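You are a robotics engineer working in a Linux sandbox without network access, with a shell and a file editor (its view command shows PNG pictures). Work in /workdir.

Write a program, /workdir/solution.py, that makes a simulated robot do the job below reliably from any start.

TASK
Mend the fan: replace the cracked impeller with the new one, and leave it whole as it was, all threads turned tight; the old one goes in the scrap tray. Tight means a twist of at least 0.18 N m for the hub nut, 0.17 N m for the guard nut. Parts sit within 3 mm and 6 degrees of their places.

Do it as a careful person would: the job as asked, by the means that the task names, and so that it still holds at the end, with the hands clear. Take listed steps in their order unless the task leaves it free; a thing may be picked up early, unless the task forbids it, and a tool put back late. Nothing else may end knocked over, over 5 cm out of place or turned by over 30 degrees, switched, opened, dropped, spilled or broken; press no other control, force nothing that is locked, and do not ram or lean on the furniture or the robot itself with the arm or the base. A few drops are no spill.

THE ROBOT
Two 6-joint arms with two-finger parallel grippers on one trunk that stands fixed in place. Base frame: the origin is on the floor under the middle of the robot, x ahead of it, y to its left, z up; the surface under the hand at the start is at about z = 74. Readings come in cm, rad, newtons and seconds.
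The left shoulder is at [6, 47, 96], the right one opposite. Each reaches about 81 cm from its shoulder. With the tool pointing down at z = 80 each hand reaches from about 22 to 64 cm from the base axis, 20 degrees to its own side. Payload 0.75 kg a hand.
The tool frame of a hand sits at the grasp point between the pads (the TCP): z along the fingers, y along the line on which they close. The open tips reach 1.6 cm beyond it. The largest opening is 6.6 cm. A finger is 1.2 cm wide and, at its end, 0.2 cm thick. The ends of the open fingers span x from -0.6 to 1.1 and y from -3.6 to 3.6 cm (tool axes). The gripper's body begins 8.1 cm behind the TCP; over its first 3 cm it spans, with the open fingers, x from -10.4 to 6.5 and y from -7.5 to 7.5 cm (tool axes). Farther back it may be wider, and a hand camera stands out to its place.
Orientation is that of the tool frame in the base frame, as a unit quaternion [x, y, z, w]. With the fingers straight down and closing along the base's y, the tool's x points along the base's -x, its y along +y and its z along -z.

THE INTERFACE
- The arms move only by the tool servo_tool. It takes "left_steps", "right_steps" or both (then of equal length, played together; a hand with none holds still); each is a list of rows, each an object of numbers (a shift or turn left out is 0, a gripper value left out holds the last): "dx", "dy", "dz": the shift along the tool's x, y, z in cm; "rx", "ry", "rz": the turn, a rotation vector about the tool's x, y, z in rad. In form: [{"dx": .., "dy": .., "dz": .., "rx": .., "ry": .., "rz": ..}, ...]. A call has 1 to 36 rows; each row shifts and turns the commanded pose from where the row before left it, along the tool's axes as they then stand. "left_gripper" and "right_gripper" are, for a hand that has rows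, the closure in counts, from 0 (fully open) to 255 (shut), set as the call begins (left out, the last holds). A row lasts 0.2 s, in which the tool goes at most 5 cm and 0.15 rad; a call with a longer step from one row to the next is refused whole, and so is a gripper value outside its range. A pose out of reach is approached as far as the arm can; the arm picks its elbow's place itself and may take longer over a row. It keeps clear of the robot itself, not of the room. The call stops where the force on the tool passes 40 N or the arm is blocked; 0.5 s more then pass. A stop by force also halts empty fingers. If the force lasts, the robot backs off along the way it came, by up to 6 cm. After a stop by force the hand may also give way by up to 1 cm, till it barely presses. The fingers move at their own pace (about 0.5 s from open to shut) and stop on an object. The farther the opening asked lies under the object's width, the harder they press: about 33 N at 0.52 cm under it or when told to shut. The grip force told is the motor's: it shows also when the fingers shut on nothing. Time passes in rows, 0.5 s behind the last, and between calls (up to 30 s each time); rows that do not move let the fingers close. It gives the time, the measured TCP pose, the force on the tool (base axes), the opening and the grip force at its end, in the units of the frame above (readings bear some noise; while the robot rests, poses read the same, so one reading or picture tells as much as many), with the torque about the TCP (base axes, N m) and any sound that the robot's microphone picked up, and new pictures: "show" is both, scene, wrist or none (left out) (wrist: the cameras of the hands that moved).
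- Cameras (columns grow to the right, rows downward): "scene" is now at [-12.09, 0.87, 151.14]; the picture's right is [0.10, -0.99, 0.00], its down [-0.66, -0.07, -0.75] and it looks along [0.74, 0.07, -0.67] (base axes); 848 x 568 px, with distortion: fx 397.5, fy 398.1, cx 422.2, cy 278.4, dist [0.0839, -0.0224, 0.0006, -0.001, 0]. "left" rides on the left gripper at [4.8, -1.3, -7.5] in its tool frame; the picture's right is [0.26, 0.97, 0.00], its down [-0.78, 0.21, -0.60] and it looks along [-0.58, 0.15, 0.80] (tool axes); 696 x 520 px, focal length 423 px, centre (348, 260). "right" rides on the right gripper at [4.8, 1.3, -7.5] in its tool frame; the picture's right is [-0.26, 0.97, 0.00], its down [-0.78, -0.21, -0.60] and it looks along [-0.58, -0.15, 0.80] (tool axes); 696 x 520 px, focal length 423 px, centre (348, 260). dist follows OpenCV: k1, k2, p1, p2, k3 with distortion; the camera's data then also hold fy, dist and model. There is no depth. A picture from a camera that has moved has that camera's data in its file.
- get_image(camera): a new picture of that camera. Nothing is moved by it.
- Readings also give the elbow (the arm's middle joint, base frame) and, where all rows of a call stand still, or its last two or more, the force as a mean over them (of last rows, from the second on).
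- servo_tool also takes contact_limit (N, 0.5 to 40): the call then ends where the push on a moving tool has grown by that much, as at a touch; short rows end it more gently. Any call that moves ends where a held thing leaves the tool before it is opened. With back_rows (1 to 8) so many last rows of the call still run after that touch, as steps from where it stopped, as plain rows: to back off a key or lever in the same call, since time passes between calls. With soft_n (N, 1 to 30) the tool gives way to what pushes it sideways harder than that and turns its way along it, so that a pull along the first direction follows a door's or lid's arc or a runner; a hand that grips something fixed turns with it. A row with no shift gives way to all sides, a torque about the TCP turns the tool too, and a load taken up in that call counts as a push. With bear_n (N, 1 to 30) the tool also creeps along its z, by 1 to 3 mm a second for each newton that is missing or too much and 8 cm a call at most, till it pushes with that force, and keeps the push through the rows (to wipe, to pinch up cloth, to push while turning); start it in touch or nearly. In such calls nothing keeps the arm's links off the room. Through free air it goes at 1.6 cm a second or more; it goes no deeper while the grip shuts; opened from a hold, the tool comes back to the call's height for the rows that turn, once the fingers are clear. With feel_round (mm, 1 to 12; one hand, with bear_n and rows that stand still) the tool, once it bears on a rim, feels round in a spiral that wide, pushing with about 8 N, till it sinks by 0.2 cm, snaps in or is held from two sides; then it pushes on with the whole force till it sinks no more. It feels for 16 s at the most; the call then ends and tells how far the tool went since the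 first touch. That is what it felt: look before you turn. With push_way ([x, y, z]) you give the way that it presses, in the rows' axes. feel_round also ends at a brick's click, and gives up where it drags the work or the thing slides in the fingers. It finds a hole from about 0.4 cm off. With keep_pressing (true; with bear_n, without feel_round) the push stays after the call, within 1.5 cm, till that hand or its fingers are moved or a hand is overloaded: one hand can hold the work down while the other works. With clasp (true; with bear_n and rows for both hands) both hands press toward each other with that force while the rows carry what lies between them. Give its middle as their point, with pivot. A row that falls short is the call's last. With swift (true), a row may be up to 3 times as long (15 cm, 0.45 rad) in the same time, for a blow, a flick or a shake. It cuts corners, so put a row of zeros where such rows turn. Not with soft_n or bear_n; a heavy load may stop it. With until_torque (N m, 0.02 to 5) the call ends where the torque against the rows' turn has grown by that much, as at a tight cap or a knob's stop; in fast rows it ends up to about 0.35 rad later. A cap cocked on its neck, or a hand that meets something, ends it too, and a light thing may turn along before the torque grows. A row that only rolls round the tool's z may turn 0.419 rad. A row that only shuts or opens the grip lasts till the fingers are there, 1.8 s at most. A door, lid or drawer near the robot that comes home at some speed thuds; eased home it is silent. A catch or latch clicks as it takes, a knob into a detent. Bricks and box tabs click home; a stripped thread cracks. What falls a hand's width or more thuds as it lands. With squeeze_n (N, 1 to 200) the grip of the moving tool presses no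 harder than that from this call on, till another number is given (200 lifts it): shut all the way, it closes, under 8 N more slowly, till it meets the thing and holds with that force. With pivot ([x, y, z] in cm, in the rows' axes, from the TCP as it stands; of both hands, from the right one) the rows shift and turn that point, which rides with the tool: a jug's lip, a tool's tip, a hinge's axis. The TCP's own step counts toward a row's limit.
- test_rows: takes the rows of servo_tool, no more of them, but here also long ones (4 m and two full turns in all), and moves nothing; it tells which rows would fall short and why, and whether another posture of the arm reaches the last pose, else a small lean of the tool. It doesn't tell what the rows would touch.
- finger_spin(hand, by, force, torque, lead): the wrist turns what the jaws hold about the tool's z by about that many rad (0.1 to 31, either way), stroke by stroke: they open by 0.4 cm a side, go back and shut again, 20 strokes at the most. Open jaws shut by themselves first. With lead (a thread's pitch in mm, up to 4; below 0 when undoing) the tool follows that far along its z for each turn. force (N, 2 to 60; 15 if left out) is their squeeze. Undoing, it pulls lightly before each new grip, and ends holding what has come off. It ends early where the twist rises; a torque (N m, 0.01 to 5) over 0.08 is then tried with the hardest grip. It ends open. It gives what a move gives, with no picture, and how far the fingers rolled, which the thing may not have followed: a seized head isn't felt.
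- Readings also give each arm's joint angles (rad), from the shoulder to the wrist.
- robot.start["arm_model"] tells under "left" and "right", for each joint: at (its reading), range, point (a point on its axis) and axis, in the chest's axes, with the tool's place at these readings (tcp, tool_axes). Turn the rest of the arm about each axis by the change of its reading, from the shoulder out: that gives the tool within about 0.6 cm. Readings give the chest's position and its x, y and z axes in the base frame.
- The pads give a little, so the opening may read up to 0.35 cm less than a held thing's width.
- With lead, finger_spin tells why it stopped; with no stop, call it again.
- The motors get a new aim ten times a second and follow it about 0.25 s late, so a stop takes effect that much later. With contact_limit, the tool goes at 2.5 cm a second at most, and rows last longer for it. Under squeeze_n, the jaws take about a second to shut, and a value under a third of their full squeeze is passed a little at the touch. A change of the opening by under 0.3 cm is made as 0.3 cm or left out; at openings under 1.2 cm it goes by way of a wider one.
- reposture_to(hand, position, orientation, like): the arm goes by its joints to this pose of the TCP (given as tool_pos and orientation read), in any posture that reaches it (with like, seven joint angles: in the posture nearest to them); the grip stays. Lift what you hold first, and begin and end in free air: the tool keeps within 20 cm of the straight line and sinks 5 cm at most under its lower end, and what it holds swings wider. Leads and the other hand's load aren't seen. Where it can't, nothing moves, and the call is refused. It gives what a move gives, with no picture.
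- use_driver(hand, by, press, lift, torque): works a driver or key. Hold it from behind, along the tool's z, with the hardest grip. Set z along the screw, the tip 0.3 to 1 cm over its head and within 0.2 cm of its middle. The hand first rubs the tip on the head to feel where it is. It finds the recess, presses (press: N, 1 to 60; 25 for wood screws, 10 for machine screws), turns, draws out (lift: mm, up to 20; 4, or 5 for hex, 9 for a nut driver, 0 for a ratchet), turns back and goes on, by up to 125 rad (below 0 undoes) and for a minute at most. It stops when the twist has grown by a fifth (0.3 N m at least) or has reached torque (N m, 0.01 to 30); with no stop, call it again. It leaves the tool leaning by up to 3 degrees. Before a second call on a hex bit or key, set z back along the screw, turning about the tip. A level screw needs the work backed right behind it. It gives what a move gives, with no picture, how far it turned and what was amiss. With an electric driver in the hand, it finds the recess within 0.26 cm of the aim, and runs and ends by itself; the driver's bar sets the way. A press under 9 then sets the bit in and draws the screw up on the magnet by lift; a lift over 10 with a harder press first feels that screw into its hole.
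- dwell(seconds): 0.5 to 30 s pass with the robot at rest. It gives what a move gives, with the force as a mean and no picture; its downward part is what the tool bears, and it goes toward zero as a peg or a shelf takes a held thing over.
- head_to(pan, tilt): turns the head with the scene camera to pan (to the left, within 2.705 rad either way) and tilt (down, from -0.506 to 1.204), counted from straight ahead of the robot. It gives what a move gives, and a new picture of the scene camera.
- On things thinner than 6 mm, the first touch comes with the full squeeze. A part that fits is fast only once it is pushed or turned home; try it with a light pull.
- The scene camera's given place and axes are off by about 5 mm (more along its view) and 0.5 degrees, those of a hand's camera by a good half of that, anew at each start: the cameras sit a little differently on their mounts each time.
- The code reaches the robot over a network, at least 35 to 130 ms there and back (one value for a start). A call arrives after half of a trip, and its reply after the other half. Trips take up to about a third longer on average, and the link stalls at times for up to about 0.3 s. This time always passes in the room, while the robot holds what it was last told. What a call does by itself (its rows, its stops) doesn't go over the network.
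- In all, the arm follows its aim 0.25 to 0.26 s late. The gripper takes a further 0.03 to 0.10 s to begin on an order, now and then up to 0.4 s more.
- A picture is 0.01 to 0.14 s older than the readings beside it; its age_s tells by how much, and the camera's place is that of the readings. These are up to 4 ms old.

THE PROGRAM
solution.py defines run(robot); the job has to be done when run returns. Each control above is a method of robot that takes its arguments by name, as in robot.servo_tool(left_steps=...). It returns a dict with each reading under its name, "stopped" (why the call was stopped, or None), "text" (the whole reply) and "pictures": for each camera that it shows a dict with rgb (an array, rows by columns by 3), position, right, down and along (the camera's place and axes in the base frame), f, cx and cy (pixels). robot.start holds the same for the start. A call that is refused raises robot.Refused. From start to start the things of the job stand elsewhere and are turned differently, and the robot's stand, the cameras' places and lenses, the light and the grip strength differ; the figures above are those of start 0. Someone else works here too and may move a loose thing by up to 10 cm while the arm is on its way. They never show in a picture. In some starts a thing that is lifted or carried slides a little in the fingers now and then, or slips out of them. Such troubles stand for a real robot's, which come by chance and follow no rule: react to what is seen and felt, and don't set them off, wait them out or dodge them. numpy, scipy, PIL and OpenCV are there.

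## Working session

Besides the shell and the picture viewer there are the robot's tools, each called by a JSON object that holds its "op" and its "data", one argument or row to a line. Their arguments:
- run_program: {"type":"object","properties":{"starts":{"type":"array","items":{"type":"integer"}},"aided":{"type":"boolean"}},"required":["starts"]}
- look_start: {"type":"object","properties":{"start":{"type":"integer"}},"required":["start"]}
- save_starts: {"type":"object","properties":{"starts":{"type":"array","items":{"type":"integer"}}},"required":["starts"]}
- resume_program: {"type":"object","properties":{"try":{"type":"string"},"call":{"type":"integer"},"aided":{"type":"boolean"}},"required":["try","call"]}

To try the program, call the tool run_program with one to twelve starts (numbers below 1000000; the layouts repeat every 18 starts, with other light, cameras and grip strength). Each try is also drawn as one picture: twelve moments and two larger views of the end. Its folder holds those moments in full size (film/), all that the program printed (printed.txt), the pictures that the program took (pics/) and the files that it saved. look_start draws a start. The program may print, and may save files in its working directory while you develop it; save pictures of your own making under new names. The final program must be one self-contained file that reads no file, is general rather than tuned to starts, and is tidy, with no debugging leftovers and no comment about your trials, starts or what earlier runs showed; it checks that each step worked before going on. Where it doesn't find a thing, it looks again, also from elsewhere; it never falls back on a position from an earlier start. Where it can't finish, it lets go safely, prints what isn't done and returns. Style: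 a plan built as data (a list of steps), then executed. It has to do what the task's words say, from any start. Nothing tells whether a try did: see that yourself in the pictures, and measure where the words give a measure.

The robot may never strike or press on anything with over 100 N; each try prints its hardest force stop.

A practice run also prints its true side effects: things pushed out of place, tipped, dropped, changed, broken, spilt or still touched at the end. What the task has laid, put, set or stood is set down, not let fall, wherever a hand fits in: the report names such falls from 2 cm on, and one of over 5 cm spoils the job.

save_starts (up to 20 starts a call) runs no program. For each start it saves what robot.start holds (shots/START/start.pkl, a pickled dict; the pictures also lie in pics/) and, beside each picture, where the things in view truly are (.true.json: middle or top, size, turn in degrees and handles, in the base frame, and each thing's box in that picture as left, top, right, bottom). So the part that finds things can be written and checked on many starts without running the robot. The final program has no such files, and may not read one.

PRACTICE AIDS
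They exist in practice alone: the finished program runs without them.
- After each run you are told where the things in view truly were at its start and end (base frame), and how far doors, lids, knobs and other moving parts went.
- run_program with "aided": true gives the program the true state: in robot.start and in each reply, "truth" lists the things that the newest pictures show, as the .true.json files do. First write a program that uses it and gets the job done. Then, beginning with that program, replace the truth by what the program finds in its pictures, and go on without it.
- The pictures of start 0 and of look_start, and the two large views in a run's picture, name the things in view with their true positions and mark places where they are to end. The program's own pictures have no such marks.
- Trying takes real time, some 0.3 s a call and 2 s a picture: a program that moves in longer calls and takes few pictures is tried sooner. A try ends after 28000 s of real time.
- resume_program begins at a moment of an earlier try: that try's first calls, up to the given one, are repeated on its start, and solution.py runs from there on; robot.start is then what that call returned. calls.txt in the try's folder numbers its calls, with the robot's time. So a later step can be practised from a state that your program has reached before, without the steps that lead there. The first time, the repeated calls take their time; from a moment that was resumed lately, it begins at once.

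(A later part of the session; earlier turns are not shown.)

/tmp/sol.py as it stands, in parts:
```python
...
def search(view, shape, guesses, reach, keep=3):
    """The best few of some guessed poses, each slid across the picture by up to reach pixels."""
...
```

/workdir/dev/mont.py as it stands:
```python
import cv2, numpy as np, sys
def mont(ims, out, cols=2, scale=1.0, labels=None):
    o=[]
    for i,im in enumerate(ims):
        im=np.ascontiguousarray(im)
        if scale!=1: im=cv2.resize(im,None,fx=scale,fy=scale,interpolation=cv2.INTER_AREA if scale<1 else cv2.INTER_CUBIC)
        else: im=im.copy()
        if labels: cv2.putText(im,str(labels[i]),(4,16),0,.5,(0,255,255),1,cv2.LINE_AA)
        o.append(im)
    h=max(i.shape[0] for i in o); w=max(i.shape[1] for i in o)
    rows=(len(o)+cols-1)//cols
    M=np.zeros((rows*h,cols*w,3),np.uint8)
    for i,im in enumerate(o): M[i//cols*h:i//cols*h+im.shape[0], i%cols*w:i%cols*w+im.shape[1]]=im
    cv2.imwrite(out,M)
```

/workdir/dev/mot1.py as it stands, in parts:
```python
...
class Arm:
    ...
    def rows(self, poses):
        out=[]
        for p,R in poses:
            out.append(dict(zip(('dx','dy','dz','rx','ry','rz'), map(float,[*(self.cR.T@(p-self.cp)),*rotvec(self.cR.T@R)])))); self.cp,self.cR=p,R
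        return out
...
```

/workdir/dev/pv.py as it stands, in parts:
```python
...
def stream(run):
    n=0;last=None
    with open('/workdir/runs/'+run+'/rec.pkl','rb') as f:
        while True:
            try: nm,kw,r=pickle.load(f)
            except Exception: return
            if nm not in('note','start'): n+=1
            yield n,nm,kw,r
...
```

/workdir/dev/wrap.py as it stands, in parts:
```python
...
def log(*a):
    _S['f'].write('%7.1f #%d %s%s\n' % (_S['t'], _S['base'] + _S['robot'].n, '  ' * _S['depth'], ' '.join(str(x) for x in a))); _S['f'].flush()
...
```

```bash
cd /workdir && sed -n 270,520p src/p7_job.py; cat dev/wrap.py dev/rec.py
```

```text
        hand = self.left
        places = np.stack(np.meshgrid(*[np.linspace(-3, 3, 61) * doubt] * 2), -1)
        chance = np.exp(-(places ** 2).sum(2) / 2 / doubt ** 2)
        for _ in range(20):
            aim = places.reshape(-1, 2)[ndimage.gaussian_filter(chance, 8 * hole / doubt).argmax()]
            reached = aim + hand.tap(pose(np.r_[aim, 0]) @ T)[:2]
            if hand.force[2] < 3.5:
                hand.lower(bite + 0.3, max(0.1, bite / 5), 3, T[:3, :3] @ hand.held[:3, :3] @ -UP)
            if (hand.tool - T)[2, 3] < -bite:
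                return
            chance *= 1 - 0.9 / (1 + (np.linalg.norm(places - reached, axis=2) / hole) ** 6)
        raise Trouble("the %s doesn't find its place" % hand.load.name)

    def push_home(self, part):
        """Lowers the load along its studs or shaft, lets go on its seat, and checks that it lies there."""
        hand, seat = self.left, self.fan @ part.seat
        for _ in range(4):
            hand.lower(6, 0.3, 4, -seat[:3, 2])
            self.sight_load(hand)
            lying = inverse(seat) @ hand.tool @ hand.held
            if lying[2, 3] < 0.35 and lying[2, 2] > np.cos(0.045):
                self.let_go(hand)
                part.fitted = True
                self.spots.pop(part, None)
                return
            hand.wiggle()
        raise Trouble("the %s doesn't go home" % part.name)

    def fit_impeller(self):
        hand, part = self.left, self.new
        if part.fitted:
            return
        if hand.load is not part:
            lean = hand.lean_for(part.pose, part.top + 2)
            self.travel(hand, hand.over(self.fan, 18, lean=lean), part.gape)
            self.sight_fan(hand, 60, turns=(-0.05, 0, 0.05))
            hand.poise(hand.over(self.fan, D.shaft_top + 1.2 + part.tips, lean=lean), 0.2)
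            self.sight_fan(hand)
            self.fetch(hand, part)
        roll = hand.wrist

        def goal(height):
            return hand.carrying(self.fan @ pose((0, 0, D.shaft_top + height)), roll)

        self.travel(hand, goal(4))
        self.sight_load(hand)
        hand.poise(goal(1.2))
        self.sight_load(hand)
        self.sight_fan(hand, 18, (0.2, 0.2, 0.1, 0.004, 0.004, 0.02))
        self.feel_for(goal(0.25), 0.12, 0.2, 0.9)
        self.push_home(part)

    def fit_guard(self):
        hand, part = self.left, self.guard
        if part.fitted:
            return
        if hand.load is not part:
            self.travel(hand, hand.over(self.fan @ spin(self.bearing), 17), part.gape)
            self.sight_fan(hand, 45, turns=(-0.05, 0, 0.05))
            hand.poise(hand.over(self.fan @ spin(self.bearing), 15), 0.2)
            self.sight_fan(hand)
            self.fetch(hand, part)

        def goal(height):
            return self.fan @ pose((0, 0, D.stud_top + height)) @ inverse(hand.held)

        self.travel(hand, goal(4))
        self.sight_load(hand)
        hand.poise(goal(0.9))
        self.sight_load(hand)
        self.sight_fan(hand, 18, (0.15, 0.15, 0.05, 0.003, 0.003, 0.01))
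        self.feel_for(goal(0.25), 0.08, 0.13, 0.8)
        self.push_home(part)

    def start_thread(self, nut):
        """Sets a nut on its stud, gives it a turn, and tries with a pull whether the thread has taken."""
        hand, on_post = self.left, nut.kind is GUARD_NUT
        self.fetch(hand, nut, -2.8)
        top = nut.seat @ pose((0, 0, (D.stud_top if on_post else D.shaft_top) - nut.seat[2, 3]))
        self.travel(hand, hand.carrying(self.fan @ top @ pose((0, 0, 5)), -2.8))
        self.sight_load(hand)
        self.sight_fan(hand, 45, turns=(-0.05, 0, 0.05))
        angle = heading(inverse(self.fan @ top) @ hand.carrying(self.fan @ top, -2.82) @ hand.held)
        angle -= (angle - START_ANGLE) % CORNERS * on_post

        def goal(height):
            return self.fan @ top @ pose((0, 0, height), (0, 0, angle)) @ inverse(hand.held)

        hand.poise(goal(3.5), 0.15)
        view = self.sight_fan(hand, 18, NEAR_DOUBT)
        if on_post:
            rise = pose((0, 0, D.stud_top))
            fit = locate(view, stud, self.fan @ top @ inverse(rise), (0.15, 0.15, 0.001, 1e-4, 1e-4, 1e-4), 9)
            top = inverse(self.fan) @ fit.pose @ rise if fit.support > 0.4 else top
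        hand.poise(goal(0.6))
        self.sight_load(hand)
        self.sight_fan(hand, 18, NEAR_DOUBT)
        # A touch beside the hole gives the height, and with it the depth that the picture left in doubt.
        self.aside = -self.aside
        T = goal(0)
        hand.poise(T @ pose((0, self.aside, -0.45)), 0.15)
        if not hand.lower(1.5, 0.1, 3):
            raise Trouble("the %s doesn't touch its stud" % nut.name)
        ray = (T @ hand.mount)[:3, 3] - (T @ hand.held)[:3, 3]
        self.feel_for(pose(ray * (hand.tool - T)[2, 3] / ray[2]) @ T @ (np.eye(4) if on_post else HUB_NUT_LEAD), 0.06, 0.11, 0.12)
        nut.pose = hand.tool @ hand.held
        nut.angle = heading(inverse(self.fan @ nut.seat) @ nut.pose)
        nut.snug = nut.angle - THREAD
        self.stroke(nut, hand.roll_at(hand.aim) - ROLL_LIMIT, False)
        if not hand.pull(2.1, 0.3, 6):
            raise Trouble("the thread of the %s hasn't taken" % nut.name)
        hand.load, nut.fitted = None, True
        self.spots.pop(nut, None)

    def screw_on(self, k):
        """Screws a nut on to short of where it can catch."""
        nut = self.hub_nut if k is None else self.nuts[k]
        if nut.fitted:
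            self.straddle(nut, -ROLL_LIMIT)
        else:
            self.start_thread(nut)
        strokes = (nut.slack - CATCH_RANGE) // (2 * ROLL_LIMIT)
        self.spin_to(nut, nut.angle - max(strokes, 0) * 1.99 * ROLL_LIMIT)
        self.release(nut)

    def set_nut(self, nut, goal, limit):
        """Turns a nut that is near its seat to an angle or a twist; gives the twist."""
        self.straddle(nut, np.sign(goal - nut.angle) * ROLL_LIMIT)
        self.left.grip(0)
        if goal < nut.snug + CATCH_RANGE < nut.angle:
            self.spin_to(nut, nut.snug + CATCH_RANGE)
        twist = self.creep(nut, goal, limit)
        self.release(nut)
        return twist

    def tighten_hub_nut(self):
        if self.set_nut(self.hub_nut, self.hub_nut.snug - TURN, TIGHT + 0.02) < TIGHT - 0.04:
            raise Trouble("the hub nut doesn't get tight")

    def tighten_guard_nuts(self):
        """All but one nut wait just short of their seats; the last goes home with the guard pushed away from it, and then they follow."""
        order = list(dict.fromkeys(self.awkward[::-1] + [2, 1, 0]))[::-1]
        for nut in self.nuts:
            if nut.slack < SHORT_OF_SEAT - 4 * DEGREE:
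                self.set_nut(nut, nut.snug + SHORT_OF_SEAT, np.inf)
        for k in order:
            nut = self.nuts[k]
            if k == order[-1] or nut.slack > SHORT_OF_SEAT + 3 * DEGREE:
                self.push_guard(k)
                if k == order[-1]:
                    self.drive_home(k, True)
                elif self.set_nut(nut, nut.snug + SHORT_OF_SEAT, 0.27) > 0.27:
                    self.caught(k)
        for k in order[:-1]:
            self.drive_home(k, False)

    def drive_home(self, k, guard_away):
        nut = self.nuts[k]
        twist = self.set_nut(nut, nut.snug - TURN, TIGHT)
        if twist < TIGHT - 0.06:
            raise Trouble("a guard nut doesn't get tight")
        late, early = nut.slack < -25 * DEGREE, nut.slack > -4 * DEGREE
        if late:
            nut.snug = nut.angle + 10 * DEGREE
        if late and not guard_away or early and self.awkward.count(k) < 3:
            self.caught(k)

    def caught(self, k):
        nut = self.nuts[k]
        self.awkward.append(k)
        self.set_nut(nut, max(nut.angle + 20 * DEGREE, nut.snug + SHORT_OF_SEAT), np.inf)
        raise Trouble("a guard nut caught before its seat")

    def put_fan_back(self):
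        self.draw_fan(self.home[:3, 3], 1.5)
        if abs(wrap(heading(self.fan) - heading(self.home))) > 0.4:
            raise Trouble("the fan stands turned")

    def stand_clear(self):
        for hand in (self.right, self.left):
            self.rest(hand)

    # ---- carrying out the plan

    def back_off(self, failures):
        """Gets the hands free of the work. After a second failure the load is set down, for a fresh start."""
        for hand in (self.left, self.right):
            if not hand.load and hand.opening < WIDEST - 1.2:
                hand.grip(hand.opening + 0.9)
            if hand.tool[2, 3] < TABLE + 19:
                hand.shift((0, 0, min(6, TABLE + 20 - hand.tool[2, 3])), 1)
        if self.left.load and failures > 1:
            self.park(self.left.load)
        if self.fan is not None and not self.left.load and not self.right.load:
            self.rest(self.right)
            self.find_fan(self.left)

    def attempt(self, step, *arguments):
        try:
            step(*arguments)
            return True
        except (Trouble, self.robot.Refused) as trouble:
            print("trouble:", trouble)
            return False

    def carry_out(self, plan):
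        for number, (text, step, *arguments) in enumerate(plan):
            for failures in range(1, 6):
                if self.attempt(step, self, *arguments):
                    break
                self.attempt(self.back_off, failures + 1 if failures == 5 else failures)
            else:
                self.attempt(self.stand_clear)
                print("not done:", "; ".join(text for text, *_ in plan[number:]))
                return
        print("done: the fan is mended")


PLAN = [
    ("find the hand cameras' places", Job.calibrate),
    ("find the new impeller and the tray", Job.take_stock),
    ("draw the fan within reach", Job.make_room, 2),
    ("slacken the second guard nut", Job.slacken, 1),
    ("slacken the first guard nut", Job.slacken, 0),
    ("rock the guard away from the third nut", Job.rock_guard, 2),
    ("slacken the third guard nut", Job.slacken, 2),
    ("draw the fan between the arms", Job.make_room),
    *[("take off guard nut %d" % (k + 1), Job.take_off_nut, k) for k in range(3)],
    ("take off the guard", Job.take_off_guard),
    ("take off the hub nut", Job.take_off_nut, None),
    ("put the cracked impeller in the scrap tray", Job.scrap_impeller),
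    ("fit the new impeller", Job.fit_impeller),
    ("screw on the hub nut", Job.screw_on, None),
    ("tighten the hub nut", Job.tighten_hub_nut),
    ("fit the guard", Job.fit_guard),
    *[("screw on guard nut %d" % (k + 1), Job.screw_on, k) for k in range(3)],
    ("tighten the guard nuts", Job.tighten_guard_nuts),
    ("put the fan back in its place", Job.put_fan_back),
    ("take the hands clear", Job.stand_clear),
]


def run(robot):
    Job(robot).carry_out(PLAN)


# ---- development only: logging, checkpoints, resuming
import pickle, os, sys, time, traceback, functools
np.set_printoptions(precision=2, suppress=True, linewidth=250)
_S = dict(robot=None, job=None, depth=0, t=0.0, base=0, f=None)
def log(*a):
    _S['f'].write('%7.1f #%d %s%s\n' % (_S['t'], _S['base'] + _S['robot'].n, '  ' * _S['depth'], ' '.join(str(x) for x in a))); _S['f'].flush()
def _short(x):
    if isinstance(x, Part): return x.name + (str(_S['job'].nuts.index(x)) if x in _S['job'].nuts else '')
    if isinstance(x, Hand): return x.side[0].upper()
    if isinstance(x, Job): return ''
    if isinstance(x, np.ndarray): return '%s@%.0f' % (x[:3, 3], np.degrees(heading(x))) if x.shape == (4, 4) else str(x) if x.size < 8 else 'arr'
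    if isinstance(x, (float, np.floating)): return '%.2f' % x
    if isinstance(x, (tuple, list)): return '(' + ','.join(_short(y) for y in x[:6]) + ')'
    if isinstance(x, (View, np.bool_, bool)) or callable(x): return str(x) if not isinstance(x, View) and not callable(x) else '.'
    return str(x)
def traced(cls, name, after=None, enter=True):
    fn = getattr(cls, name, None)
    if fn is None: return
    @functools.wraps(fn)
    def wrapped(*a, **k):
        head = name + ' ' + ' '.join(_short(x) for x in a) + ' ' + ' '.join('%s=%s' % (n, _short(x)) for n, x in k.items())
        if enter: log(head)
        _S['depth'] += 1
        try: r = fn(*a, **k)
        except Exception as e:
            log('!!', name, repr(e)); raise
        finally: _S['depth'] -= 1
        if after: log('=' if enter else head + ' =', after(r, *a))
        return r
    setattr(cls, name, wrapped)
def _truth(name, T):
    tr = _S['robot'].truth or []
    c = [t for t in tr if t['name'].endswith(name) and 'centre' in t]
    return min(c, key=lambda t: length(np.array(t['centre'][:2]) - T[:2, 3])) if c and T is not None else None
def _partinfo(part):
    job = _S['job']; t = _truth(part.name, part.pose); fr = _truth('fan frame', job.fan); s = _short(part.pose)
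    if 'nut' in part.name:
        s += ' ang %.0f slack %.0f' % (np.degrees(part.angle), np.degrees(part.slack))
        if t and fr and part.fitted:
            s += ' angerr %.0f' % wrap(np.degrees(part.angle + heading(part.seat)) - (t['yaw'] - fr['yaw']), 360)
        elif t: s += ' headerr %.0f' % wrap(np.degrees(heading(part.pose)) - t['yaw'] - 90, 360)
    return s + (' true %s y%s t%s' % (t['centre'], t['yaw'], t['tilt']) if t else '')
def _faninfo():
    job = _S['job']; fr = _truth('fan frame', job.fan)
    return _short(job.fan) + ' tilt %.1f' % np.degrees(np.arccos(min(1, job.fan[2, 2]))) + (' true %s y%s t%s' % (fr['centre'][:2], fr['yaw'] + 90, fr['tilt']) if fr else '')
def _hs(h): return 'p %s F %s w %.2f' % (h.tool[:3, 3], h.force, h.opening)
_read = Hand.read
def _read2(self, reply):
    _read(self, reply); _S['t'] = reply['time_s']; extra = reply.get('text', '').split('head pan')[-1].split('\n', 1)[1:]
    if _S['job'] and (reply.get('stopped') or extra): log('REPLY', reply.get('stopped'), extra, _hs(self))
Hand.read = _read2
_look = Hand.look
def _look2(self):
    v = _look(self); f = sys._getframe(1); names = []
    while f and len(names) < 3:
        if f.f_code.co_name not in ('wrapped', 'look_past_load'): names.append(f.f_code.co_name)
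        f = f.f_back
    self.robot.note('pic', '/'.join(names[::-1]), v.camera, self.tool, self.opening); return v
Hand.look = _look2
_found = found
def found(fit, what, *a, **k):
    _S['fit'] = 'sup %.2f n%d' % (fit.support, fit.count)
    try: return _found(fit, what, *a, **k)
    except Trouble: log('!! fit', what, _S['fit'], _short(fit.pose)); raise
for _n in dir(Job):
    if _n.startswith('_') or _n in ('carry_out', 'attempt', 'fan_shape', 'grasp', 'grip_height', 'check_grip', 'views', 'travel', 'rest') or not callable(getattr(Job, _n)): continue
    if _n == 'sight_fan': traced(Job, _n, lambda r, j, *a: _S['fit'] + ' ' + _faninfo(), False)
    elif _n == 'sight': traced(Job, _n, lambda r, j, h, p, *a: _S['fit'] + ' ' + _partinfo(p) + ' off %s' % (inverse(h.tool) @ p.pose)[:3, 3], False)
    elif _n == 'sight_load': traced(Job, _n, lambda r, j, h: _S['fit'] + ' held %s tilt %.1f w %.2f' % (_short(h.held), np.degrees(np.arccos(min(1, (h.tool @ h.held)[2, 2]))), h.opening), False)
    elif _n == 'stroke': traced(Job, _n, lambda r, j, nut, *a: 'tw %.2f ang %.0f slack %.0f F %s' % (r, np.degrees(nut.angle), np.degrees(nut.slack), j.left.force), False)
    elif _n in ('creep', 'lift', 'parking_spot', 'set_nut', 'spot_part', 'seek', 'spot_any_fan', 'sight_tray'): traced(Job, _n, lambda r, *a: _short(r))
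    else: traced(Job, _n)
traced(Hand, 'tap', lambda r, h, *a: '%s %s' % (r, _hs(h)), False)
for _n in ('lower', 'pull'): traced(Hand, _n, lambda r, h, *a: '%s %s' % (r, _hs(h)), False)
for _n in ('poise', 'settle'): traced(Hand, _n, lambda r, h, T, *a: 'miss %s lag %s' % (difference(T, h.tool)[:3], h.lag[:3]), False)
traced(Hand, 'travel', lambda r, h, *a: _hs(h), False)
_PLAIN = (np.ndarray, float, int, bool, type(None), np.floating, np.bool_, str)
def _pack(x, job):
    if isinstance(x, Part): return ('__part', job.parts.index(x))
    if isinstance(x, dict): return ('__dict', [(_pack(k, job), _pack(v, job)) for k, v in x.items()])
    if isinstance(x, (list, set)): return ('__' + type(x).__name__, [_pack(v, job) for v in x])
    return x
def _unpack(x, job):
    if isinstance(x, tuple) and x and isinstance(x[0], str):
        if x[0] == '__part': return job.parts[x[1]]
        if x[0] == '__dict': return {_unpack(k, job): _unpack(v, job) for k, v in x[1]}
        if x[0] == '__list': return [_unpack(v, job) for v in x[1]]
        if x[0] == '__set': return {_unpack(v, job) for v in x[1]}
    return x
def _owners(job): return [job, job.left, job.right] + job.parts
def save_state(job, index):
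    skip = {'latest', 'robot', 'left', 'right', 'nuts', 'parts', 'guard', 'hub_nut', 'old', 'new', 'kind', 'name', 'seat'} | set(Kind._fields)
    st = [{k: _pack(v, job) for k, v in o.__dict__.items() if k not in skip} for o in _owners(job)]
    n = _S['base'] + job.robot.n
    pickle.dump((index, n, st), open('state_%02d_%d.pkl' % (index, n), 'wb'))
def run(robot):
    _S['robot'] = robot = Recorder(robot); _S['f'] = open('log.txt', 'w'); t0 = time.process_time()
    _S['job'] = job = Job(robot); first = 0
    if RESUME:
        first, _S['base'], st = pickle.load(open('/workdir/runs/' + RESUME, 'rb'))
        _S['base'] -= 0
        for o, d in zip(_owners(job), st): o.__dict__.update({k: _unpack(v, job) for k, v in d.items()})
    def hook(index, step):
        def hooked(job, *a):
            save_state(job, index); log('==== STEP', index, PLAN[index][0])
            if index == STOP: raise SystemExit
            return getattr(job, step.__name__)(*a)
        return hooked
    plan = [(text, hook(i, step), *a) for i, (text, step, *a) in enumerate(PLAN)][first:]
    try:
        if 'experiment' in globals(): experiment(job, plan)
        else: job.carry_out(plan)
    except SystemExit: pass
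    except Exception: log(traceback.format_exc()); print(traceback.format_exc()[-700:])
    print('t %.0f calls %d cpu %.0f' % (_S['t'], _S['base'] + robot.n, time.process_time() - t0))
import pickle as _pk, cv2 as _cv, os as _os
class Recorder:
    """Development only: logs every call and reply."""
    def __init__(self, robot):
        self._r, self.start, self.Refused, self.n = robot, robot.start, robot.Refused, 0
        self.truth=robot.start.get('truth'); self._f = open('rec.pkl', 'wb'); self._put('start', {}, robot.start)
        if len(robot.start.get('pictures') or {})<3:
            self.start=dict(robot.start); self.start['pictures']={c:self.get_image(camera=c)['pictures'][c] for c in ('left','right','scene')}
    def _put(self, name, kw, r):
        r = dict(r)
        if r.get('pictures'):
            r['pictures'] = {c: dict(p, rgb=_cv.imencode('.png', p['rgb'])[1]) for c, p in r['pictures'].items()}
        _pk.dump((name, kw, r), self._f); self._f.flush()
    def note(self, *a):
        _pk.dump(('note', a, {}), self._f); self._f.flush()
    def __getattr__(self, name):
        def call(**kw):
            r = getattr(self._r, name)(**kw); self.n += 1
            self._put(name, kw, r)
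            if r.get('pictures'): self.truth=r.get('truth')
            return r
        return call
```

```bash
cd /workdir && cat dev/replay.py dev/tl.py dev/lg.sh; ls; ls tries 2>/dev/null | tail -20
```

```text
"""offline replay of a recorded try from one of its checkpoints, with the code in src/"""
import sys,os,glob,pickle,cv2,numpy as np
sys.path.insert(0,'/workdir/dev')
from pv import stream
from mont import mont
class Diverged(BaseException): pass
def events(run):
    return [(n,nm,kw,r) for n,nm,kw,r in stream(run) if nm!='note']
def decode(r):
    r=dict(r)
    if r.get('pictures'): r['pictures']={c:dict(p,rgb=cv2.imdecode(p['rgb'],1)) for c,p in r['pictures'].items()}
    return r
class Replay:
    class Refused(Exception): pass
    def __init__(s,E,n,stop=1e9):
        s.E,s.n,s.stop=E,n,stop;s.start=decode(E[0][3]);s.truth=None
        if len(s.start.get('pictures') or {})<3: s.start['pictures']={c:p for e in E[1:4] for c,p in decode(e[3])['pictures'].items()}
    def note(s,*a): pass
    def __getattr__(s,name):
        def call(**kw):
            if s.n+1>=len(s.E) or s.E[s.n+1][1]!=name or s.n>=s.stop: raise Diverged('call %d: %s'%(s.n+1,name))
            s.n+=1;r=decode(s.E[s.n][3])
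            if r.get('pictures'): s.truth=r.get('truth')
            return r
        return call
def module(src=None):
    G={'__name__':'sol'}
    text=open(src).read().replace('\nRESUME, STOP = ','\nRESUME, STOP = None, None #') if src else '\n\n'.join(open(f).read() for f in sorted(glob.glob('/workdir/src/p[1-9]*.py')))+'\nRESUME=STOP=None\n'+open('/workdir/dev/wrap.py').read()
    open('/tmp/sol.py','w').write(text);exec(compile(text,'/tmp/sol.py','exec'),G);return G
def restore(G,run,state,E=None,stop=1e9,quiet=True,base=0):
    E=E or events(run);first,n,st=pickle.load(open('/workdir/runs/%s/%s'%(run,state),'rb'))
    S=G['_S'];S['robot']=robot=Replay(E,n-base,stop-base);S['f']=open(os.devnull,'w') if quiet else sys.stdout;S['base']=base;S['depth']=0
    S['job']=job=G['Job'](robot)
    for o,d in zip(G['_owners'](job),st): o.__dict__.update({k:G['_unpack'](v,job) for k,v in d.items()})
    return job,first
def states(run,step): return sorted((os.path.basename(f) for f in glob.glob('/workdir/runs/%s/state_%02d_*.pkl'%(run,step))),key=lambda f:int(f[9:-4]))
def do(G,job,i):
    t,step,*a=G['PLAN'][i]
    try: getattr(job,step.__name__)(*a)
    except (Diverged,G['Trouble']) as e: return e
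def draw(v,items,k=1,g=0.7,crop=None):
    im=cv2.resize((255*(v.rgb[:,:,::-1]/255.)**g).astype(np.uint8),None,fx=k,fy=k,interpolation=cv2.INTER_CUBIC)
    for n,(shape,T) in enumerate(items):
        for u in v.trace(shape,T)[1]: cv2.circle(im,tuple(np.round(((u+.5)*k-.5)*8).astype(int)),7,[(0,255,0),(0,255,255),(255,0,255)][n%3],-1,cv2.LINE_AA,3)
    if crop: im=im[int(crop[0]*k):int(crop[1]*k),int(crop[2]*k):int(crop[3]*k)]
    return im
"""tightening log in short"""
import sys,re
for run in sys.argv[1:]:
    print('##',run);on=False;line='';last=''
    for l in open('/workdir/runs/%s/log.txt'%run):
        w=l.split()
        if '==== STEP' in l: on='tighten the guard' in l
        m=re.search(r'stroke\s+guard nut(\d) -5\.\d+ False\s+= tw (\S+) ang (\S+)',l)
        if not on: continue
        if len(w)<3: continue
        if w[2] in('push_guard','caught','===='): print(line,w[2],w[3] if w[2]!='====' else '');line=''
        if w[2]=='set_nut':
            if line: print(line)
            line='  n%s:'%w[4][-1]
        m=re.search(r'tw (\S+) ang (\S+) slack (\S+)',l)
        if m and (float(m[1])>0.125): line+=' %s:%d'%(m[3],round(100*float(m[1])))
        m=re.search(r'ang (\S+) slack (\S+) angerr (\S+)',l)
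        if m: last='[sl %s true%%45 %d err %s]'%(m[2],(int(m[1])-int(m[3]))%45,m[3])
        if w[2]=='=' and len(l)-len(l.lstrip())>=0 and line and not line.endswith(']') and 'release' in prev2: line+=' '+last
        prev2=globals().get('prev','');prev=l
    print(line)
#!/bin/bash
# lg.sh RUN FROM TO [regex] : log lines of steps FROM..TO-1
awk -v a=$2 -v b=$3 '/==== STEP/{c=($5>=a && $5<b)} c' /workdir/runs/$1/log.txt | grep -E "${4:-.}" | awk '{$1=$1};1' | cut -c1-${W:-175}
dev
mk.sh
mk2.sh
pics
runs
shots
solution.py
src
src_old
start0
v
```

```bash
cd /workdir && ls runs | tail -16; ls runs/053_start22 | grep -v state_; cat runs/053_start22/printed.txt; tail -3 runs/053_start22/calls.txt; python3 dev/tl.py 053_start21 053_start22 053_start24 053_start25 053_start30; nproc; df -h . | tail -1
```

```text
051_start9
052_start0
052_start1
052_start10
053_start20
053_start21
053_start22
053_start23
053_start24
053_start25
053_start26
053_start27
053_start29
053_start30
053_start31
053_start32
calls.txt
film
film.png
log.txt
pics
printed.txt
rec.pkl
solution.py
trouble: the new impeller doesn't show where it should be
trouble: the new impeller slipped out of the fingers
trouble: the guard nut doesn't find its place
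trouble: a guard nut caught before its seat
done: the fan is mended
t 2108 calls 1425 cpu 74
1423 2104.2 s servo_tool
1424 2104.3 s get_image
1425 2108.4 s servo_tool
## 053_start21
 ==== 
 push_guard 0
  n0: [sl 11 true%45 32 err -1] push_guard 1
  n1: [sl 12 true%45 32 err -0] push_guard 2
  n2: -2:15 -5:14 -9:19 -12:21 -15:29 -16:28 -19:38 [sl -19 true%45 1 err -0]
  n0: -0:15 -3:21 -6:27 -8:37 [sl -6 true%45 14 err 0]
  n1: 2:16 -1:29 -4:48 [sl -3 true%45 18 err -1] caught 1
  n1: 3:14 6:14 [sl 17 true%45 37 err -0] ==== 
  n0: -2:16 1:13 5:13 [sl 11 true%45 32 err -1]
  n2: -12:20 -9:17 -5:16 -2:13 [sl 13 true%45 33 err -0] push_guard 1
  n1: 5:13 1:14 -1:17 -5:19 -8:22 -12:27 -15:26 -18:35 [sl -19 true%45 1 err 0]
  n0: 3:15 -1:19 -4:30 -6:35 [sl -6 true%45 13 err 1]
  n2: -6:21 -9:38 [sl -9 true%45 10 err 1]
## 053_start22
 ==== 
 push_guard 0
  n0: [sl 12 true%45 33 err -1] push_guard 1
  n1: [sl 14 true%45 34 err -0] push_guard 2
  n2: -1:15 -5:14 -8:22 -11:26 -14:27 -18:33 [sl -17 true%45 4 err -1]
  n0: 0:15 -3:13 -7:29 -9:38 [sl -7 true%45 13 err 0]
  n1: 4:13 1:18 -3:34 [sl -2 true%45 19 err -1] caught 1
  n1: 1:17 [sl 19 true%45 38 err 0] ==== 
  n0: -3:14 -0:15 [sl 13 true%45 32 err 1]
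  n2: -8:16 -5:20 -2:13 [sl 13 true%45 33 err -0] push_guard 1
  n1: -1:16 -4:19 -7:20 -11:27 -13:29 -17:32 -21:40 [sl -21 true%45 0 err -1]
  n0: 0:19 -3:31 -6:29 -6:37 [sl -4 true%45 16 err -0]
  n2: 3:13 0:13 -3:14 -6:22 -10:47 [sl -10 true%45 10 err 0]
## 053_start24
 ==== 
 push_guard 0
  n0: [sl 14 true%45 34 err -0] push_guard 1
  n1: [sl 13 true%45 33 err 0] push_guard 2
  n2: 31:18 -1:18 -5:17 -8:22 -11:27 -13:44 [sl -11 true%45 8 err 1]
  n0: 3:14 -1:22 -3:36 [sl -2 true%45 18 err -0] caught 0
  n0: 2:16 [sl 16 true%45 36 err -0] ==== 
  n2: -8:19 -5:19 3:16 6:14 [sl 10 true%45 32 err -2] push_guard 0
  n0: 2:13 -5:20 -8:21 -12:29 -14:30 -16:35 [sl -16 true%45 4 err 0]
  n1: -3:21 -6:27 -7:45 [sl -6 true%45 13 err 1]
  n2: -2:18 -5:32 -7:58 [sl -7 true%45 14 err -1]
## 053_start25
 ==== 
 push_guard 0
  n0: [sl 13 true%45 33 err -0] push_guard 1
  n1: [sl 13 true%45 34 err -1] push_guard 2
  n2: 2:14 -1:14 -5:15 -9:20 -12:26 -13:31 -16:34 [sl -16 true%45 4 err -0]
  n0: 0:16 -3:16 -7:29 -8:30 -10:36 [sl -8 true%45 12 err 0]
  n1: 4:13 1:22 -2:32 -4:41 [sl -2 true%45 18 err 0] caught 1
  n1: 0:16 19:13 [sl 19 true%45 40 err -1] ==== 
  n0: -4:16 -1:18 6:13 [sl 13 true%45 33 err -0]
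  n2: -8:19 -5:14 [sl 11 true%45 33 err -2] push_guard 1
  n1: -3:16 -6:20 -9:23 -12:31 -14:33 [sl -16 true%45 5 err -1]
  n0: 4:15 0:21 -3:28 -5:36 [sl -3 true%45 18 err -1] caught 0
  n0: 0:14 17:13 [sl 16 true%45 37 err -1] ==== 
  n1: -7:19 -3:15 -0:16 [sl 13 true%45 33 err 0] push_guard 0
  n0: 1:20 -2:25 -5:36 [sl -4 true%45 16 err 0] caught 0
  n0: -1:15 3:14 [sl 16 true%45 36 err -0] ==== 
 push_guard 0
  n0: 4:13 1:16 -3:17 -6:23 -9:28 -12:29 -15:38 [sl -15 true%45 5 err -0]
  n2: ==== 
  n0: -9:26 [sl 13 true%45 34 err -1] push_guard 0
  n0: 0:16 -3:20 -6:25 -9:30 -12:33 [sl -12 true%45 7 err 1]
  n2: -1:15 -4:28 -7:52 [sl -6 true%45 13 err 1]
  n1: 0:17 -3:16 -6:27 -10:36 [sl -8 true%45 11 err 0]
## 053_start30
 ==== 
 push_guard 0
  n0: [sl 13 true%45 33 err -0] push_guard 1
  n1: [sl 13 true%45 33 err 0] push_guard 2
  n2: -2:14 -4:20 -8:25 -10:26 -12:32 -15:36 [sl -16 true%45 4 err -0]
  n0: 7:13 0:15 -3:19 -6:31 -9:41 [sl -7 true%45 13 err -0]
  n1: 3:14 -0:22 -3:27 -3:33 [sl -2 true%45 18 err 0] caught 1
  n1: 5:14 [sl 18 true%45 38 err 0] ==== 
  n0: -4:15 [sl 12 true%45 33 err -1]
  n2: -9:22 -5:18 [sl 13 true%45 33 err -0] push_guard 1
  n1: 2:13 -1:14 -4:17 -7:21 -10:33 [sl -11 true%45 10 err -1]
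  n0: -1:22 -4:36 [sl -3 true%45 17 err 0] caught 0
  n0: 17:13 [sl 16 true%45 37 err -1] ==== 
  n1: -7:18 -4:17 6:13 [sl 13 true%45 33 err 0] push_guard 0
  n0: 1:13 -2:17 -6:19 -9:25 -12:33 [sl -11 true%45 8 err 1]
  n2: -1:13 -4:27 -6:37 [sl -7 true%45 14 err -1]
  n1: 0:13 -3:18 -7:20 -10:26 -12:30 -12:41 [sl -10 true%45 10 err -0]
2
/dev/vda        252G  8.2G   73G  11% /
```

```bash
cd /workdir && cat > dev/tl2.py <<'E'
"""twist against slack for each tightening creep"""
import sys,re,numpy as np
for run in sys.argv[1:]:
    cur=None;rows=[];step=0
    for l in open('/workdir/runs/%s/log.txt'%run):
        w=l.split()
        if '==== STEP' in l: step=int(w[4])
        if step not in (16,21) or len(w)<3: continue
        if w[2]=='push_guard': pushed=w[3]
        if w[2]=='creep': cur=[];name=w[3]+w[4];rows.append((name,cur))
        m=re.search(r'stroke.* (\S+) False\s+= tw (\S+) ang (\S+) slack (\S+)',l)
        if m and cur is not None and float(m[1])<0: cur.append((float(m[4]),float(m[2])))
    for name,c in rows:
        c=np.array(c)
        if len(c)<12 : continue
        base=c[c[:,0]>10][2:,1]
        print(run[4:],name,'base %.3f+-%.3f'%(base.mean(),base.std()),' '.join('%d:%d'%(a,100*b+.5) for a,b in c if a<16))
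E
python3 dev/tl2.py 053_start21 053_start22 053_start24 053_start25 053_start30 053_start31 053_start32 2>/dev/null| cut -c1-170; grep -h "hub nut.*true" runs/053_start20/log.txt | tail -3 | cut -c1-220;  grep -n "!!" runs/053_start20/log.txt | head
```

```text
start21 hubnut base 0.063+-0.021 12:4 9:8 6:8 2:9 -1:16 -5:17 -8:24 -11:23 -15:35 -18:39
start21 guardnut0 base 0.060+-0.026 13:6
start21 guardnut1 base 0.053+-0.027 13:7
start21 guardnut2 base 0.049+-0.022 12:4 9:6 5:9 2:7 -2:15 -5:14 -9:19 -12:21 -15:29 -16:28 -19:38
start22 hubnut base 0.057+-0.013 12:5 8:5 5:6 2:9 -2:11 -5:19 -9:19 -12:23 -15:29 -18:35 -22:39
start22 guardnut0 base 0.063+-0.022 13:4
start22 guardnut1 base 0.069+-0.022 13:5
start22 guardnut2 base 0.054+-0.018 12:7 9:7 5:9 2:11 -1:15 -5:14 -8:22 -11:26 -14:27 -18:33
start24 hubnut base 0.069+-0.024 12:10 9:11 5:13 2:13 -1:16 -5:25 -8:27 -11:31 -15:39
start24 guardnut0 base 0.055+-0.018 13:7
start24 guardnut1 base 0.042+-0.020 13:7
start24 guardnut2 base 0.070+-0.038 9:9 6:10 2:12 -1:18 -5:17 -8:22 -11:27 -13:44
start25 hubnut base 0.073+-0.024 12:9 9:6 5:13 2:13 -2:16 -5:19 -8:22 -12:28 -15:33 -18:35 -21:44
start25 guardnut0 base 0.044+-0.019 13:4
start25 guardnut1 base 0.071+-0.024 13:5
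start25 guardnut2 base 0.051+-0.025 12:5 9:9 5:12 2:14 -1:14 -5:15 -9:20 -12:26 -13:31 -16:34
start30 hubnut base 0.062+-0.028 12:10 9:7 5:9 2:8 -2:17 -5:18 -9:11 -11:27 -15:35 -18:40
start30 guardnut0 base 0.043+-0.020 13:5
start30 guardnut1 base 0.049+-0.023 13:3
start30 guardnut2 base 0.045+-0.019 12:7 8:5 5:11 2:12 -2:14 -4:20 -8:25 -10:26 -12:32 -15:36
start31 hubnut base 0.063+-0.015 12:6 8:5 5:11 2:11 -2:16 -5:19 -8:29 -12:33 -15:34 -18:42
  706.0 #455           sight  L hub nut  = sup 0.92 n40 [34.64 10.02 84.46]@151 ang 1972 slack 1972 angerr -4 true [34.3, 9.4, 85.5] y67.0 t0 off [-0.05  0.08  2.92]
  732.8 #481         sight  L hub nut 30  = sup 0.97 n37 [36.35 61.86 73.89]@166 ang 2267 slack 2267 headerr -8 true [36.5, 62.2, 75.1] y84.0 t0 off [ 0.33 -0.61  5.34]
  918.9 #600       sight  L hub nut 75 (0) (-1,0,1) (1,1,1,0.00,0.00,0.00)  = sup 0.95 n40 [34.1  61.48 74.01]@166 ang 2267 slack 2267 headerr -9 true [33.5, 61.4, 75.1] y85.0 t0 off [-1.66 -0.27  7.91]
512:  925.2 #603             !! fit hub nut sup 0.06 n40 [33.73 61.51 73.96]@166
513:  925.2 #603             !! sight Trouble("the hub nut doesn't show where it should be")
514:  925.2 #603           !! centre Trouble("the hub nut doesn't show where it should be")
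515:  925.2 #603         !! pick Trouble("the hub nut doesn't show where it should be")
516:  925.2 #603       !! fetch Trouble("the hub nut doesn't show where it should be")
517:  925.2 #603     !! start_thread Trouble("the hub nut doesn't show where it should be")
518:  925.2 #603   !! screw_on Trouble("the hub nut doesn't show where it should be")
567:  995.2 #633         !! seek Trouble('the hub nut is nowhere to be seen')
568:  995.2 #633       !! fetch Trouble('the hub nut is nowhere to be seen')
569:  995.2 #633     !! start_thread Trouble('the hub nut is nowhere to be seen')
```

```bash
cd /workdir && cat dev/pv.py; for r in 053_start29 053_start32 053_start23; do grep -n "REPLY\|!! " runs/$r/log.txt | head -4 | cut -c1-220; done; python3 - <<'E'
import sys; sys.path.insert(0,'dev')
from pv import stream
for run,a in (('053_start29',630),('053_start32',372),('053_start23',405)):
    print(run,[(n,list(r['pictures'])[0][0]) for n,nm,kw,r in stream(run) if nm!='note' and r.get('pictures') and n>a][:24])
E
```

```text
"""python3 dev/pv.py RUNDIR n1,n2,.. [-c crop] : pictures by call number (or lo-hi)"""
import sys,argparse; sys.path.insert(0,'/workdir/dev')
import pickle,cv2,numpy as np
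from mont import *
def stream(run):
    n=0;last=None
    with open('/workdir/runs/'+run+'/rec.pkl','rb') as f:
        while True:
            try: nm,kw,r=pickle.load(f)
            except Exception: return
            if nm not in('note','start'): n+=1
            yield n,nm,kw,r
if __name__=='__main__':
    a=argparse.ArgumentParser();a.add_argument('run');a.add_argument('sel');a.add_argument('-c',default='0,340,100,600');a.add_argument('-s',type=float,default=1);a.add_argument('-n',type=int,default=3);a.add_argument('-g',type=float,default=0.75);a.add_argument('-b',type=int,default=0)
    a=a.parse_args();want=set()
    for x in a.sel.split(','):
        lo,_,hi=x.partition('-');want|=set(range(int(lo),int(hi or lo)+1))
    y0,y1,x0,x1=map(int,a.c.split(','));ims=[];labs=[]
    for n,nm,kw,r in stream(a.run):
        if n+a.b in want:
            for c,p in (r.get('pictures') or {}).items():
                im=cv2.imdecode(p['rgb'],1)[:,:,::-1]
                im=cv2.resize(im,(x1-x0,y1-y0)) if c=='scene' and a.c=='0,340,100,600' else im[y0:y1,x0:x1]
                ims.append((255*(im/255.)**a.g).astype(np.uint8));labs.append('#%d %s'%(n+a.b,c))
    mont(ims,'/workdir/v/a.png',a.n,a.s,labs)
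536:  952.7 #636       REPLY stopped in row 8 (left hand): the held thing left the tool; the commanded pose is now the measured one ['heard: thud\nstopped in row 8 (left hand): the held thing left the tool; the commanded
537:  952.7 #636       !! travel Trouble('the hub nut slipped out of the fingers')
538:  952.7 #636     !! start_thread Trouble('the hub nut slipped out of the fingers')
539:  952.7 #636   !! screw_on Trouble('the hub nut slipped out of the fingers')
324:  548.0 #376       REPLY stopped in row 20 (left hand): the held thing left the tool; the commanded pose is now the measured one ['heard: thud\nstopped in row 20 (left hand): the held thing left the tool; the command
325:  548.0 #376       !! travel Trouble('the guard nut slipped out of the fingers')
326:  548.0 #376     !! park Trouble('the guard nut slipped out of the fingers')
327:  548.0 #376   !! take_off_nut Trouble('the guard nut slipped out of the fingers')
334:  607.3 #412       REPLY stopped in row 8 (left hand): the held thing left the tool; the commanded pose is now the measured one ['stopped in row 8 (left hand): the held thing left the tool; the commanded pose is now 
335:  607.3 #412       !! travel Trouble('the guard slipped out of the fingers')
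336:  607.3 #412     !! park Trouble('the guard slipped out of the fingers')
337:  607.3 #412   !! take_off_guard Trouble('the guard slipped out of the fingers')
053_start29 [(635, 'l'), (639, 'l'), (641, 's'), (642, 's'), (643, 's'), (645, 'l'), (647, 'l'), (649, 'l'), (651, 'l'), (653, 'l'), (655, 'l'), (658, 'r'), (660, 'r'), (662, 'r'), (664, 'r'), (667, 'l'), (669, 's'), (670, 's'), (671, 's'), (673, 'l'), (675, 'l'), (677, 'l'), (679, 'l'), (681, 'l')]
053_start32 [(375, 'l'), (381, 'l'), (383, 's'), (384, 's'), (385, 's'), (387, 'l'), (389, 'l'), (391, 'l'), (393, 'l'), (395, 'l'), (397, 'l'), (400, 'r'), (402, 'r'), (404, 'r'), (406, 'r'), (409, 'l'), (411, 's'), (412, 's'), (413, 's'), (415, 'l'), (417, 'l'), (419, 'l'), (421, 'l'), (423, 'l')]
053_start23 [(411, 'l'), (416, 'l'), (418, 's'), (419, 's'), (420, 's'), (422, 'l'), (424, 'l'), (426, 'l'), (428, 'l'), (430, 'l'), (432, 'l'), (435, 'r'), (437, 'r'), (439, 'r'), (441, 'r'), (444, 'l'), (446, 's'), (447, 's'), (448, 's'), (450, 'l'), (452, 'l'), (454, 'l'), (456, 'l'), (458, 'l')]
```

```bash
cd /workdir && python3 dev/pv.py 053_start32 375,381,383,387,389,391 -c 0,520,0,696 -s 0.7 -n 3 && cp v/a.png v/b.png && python3 dev/pv.py 053_start23 411,416,418,422,426,428 -c 0,520,0,696 -s 0.7 -n 3
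```

```text
(no output)
```

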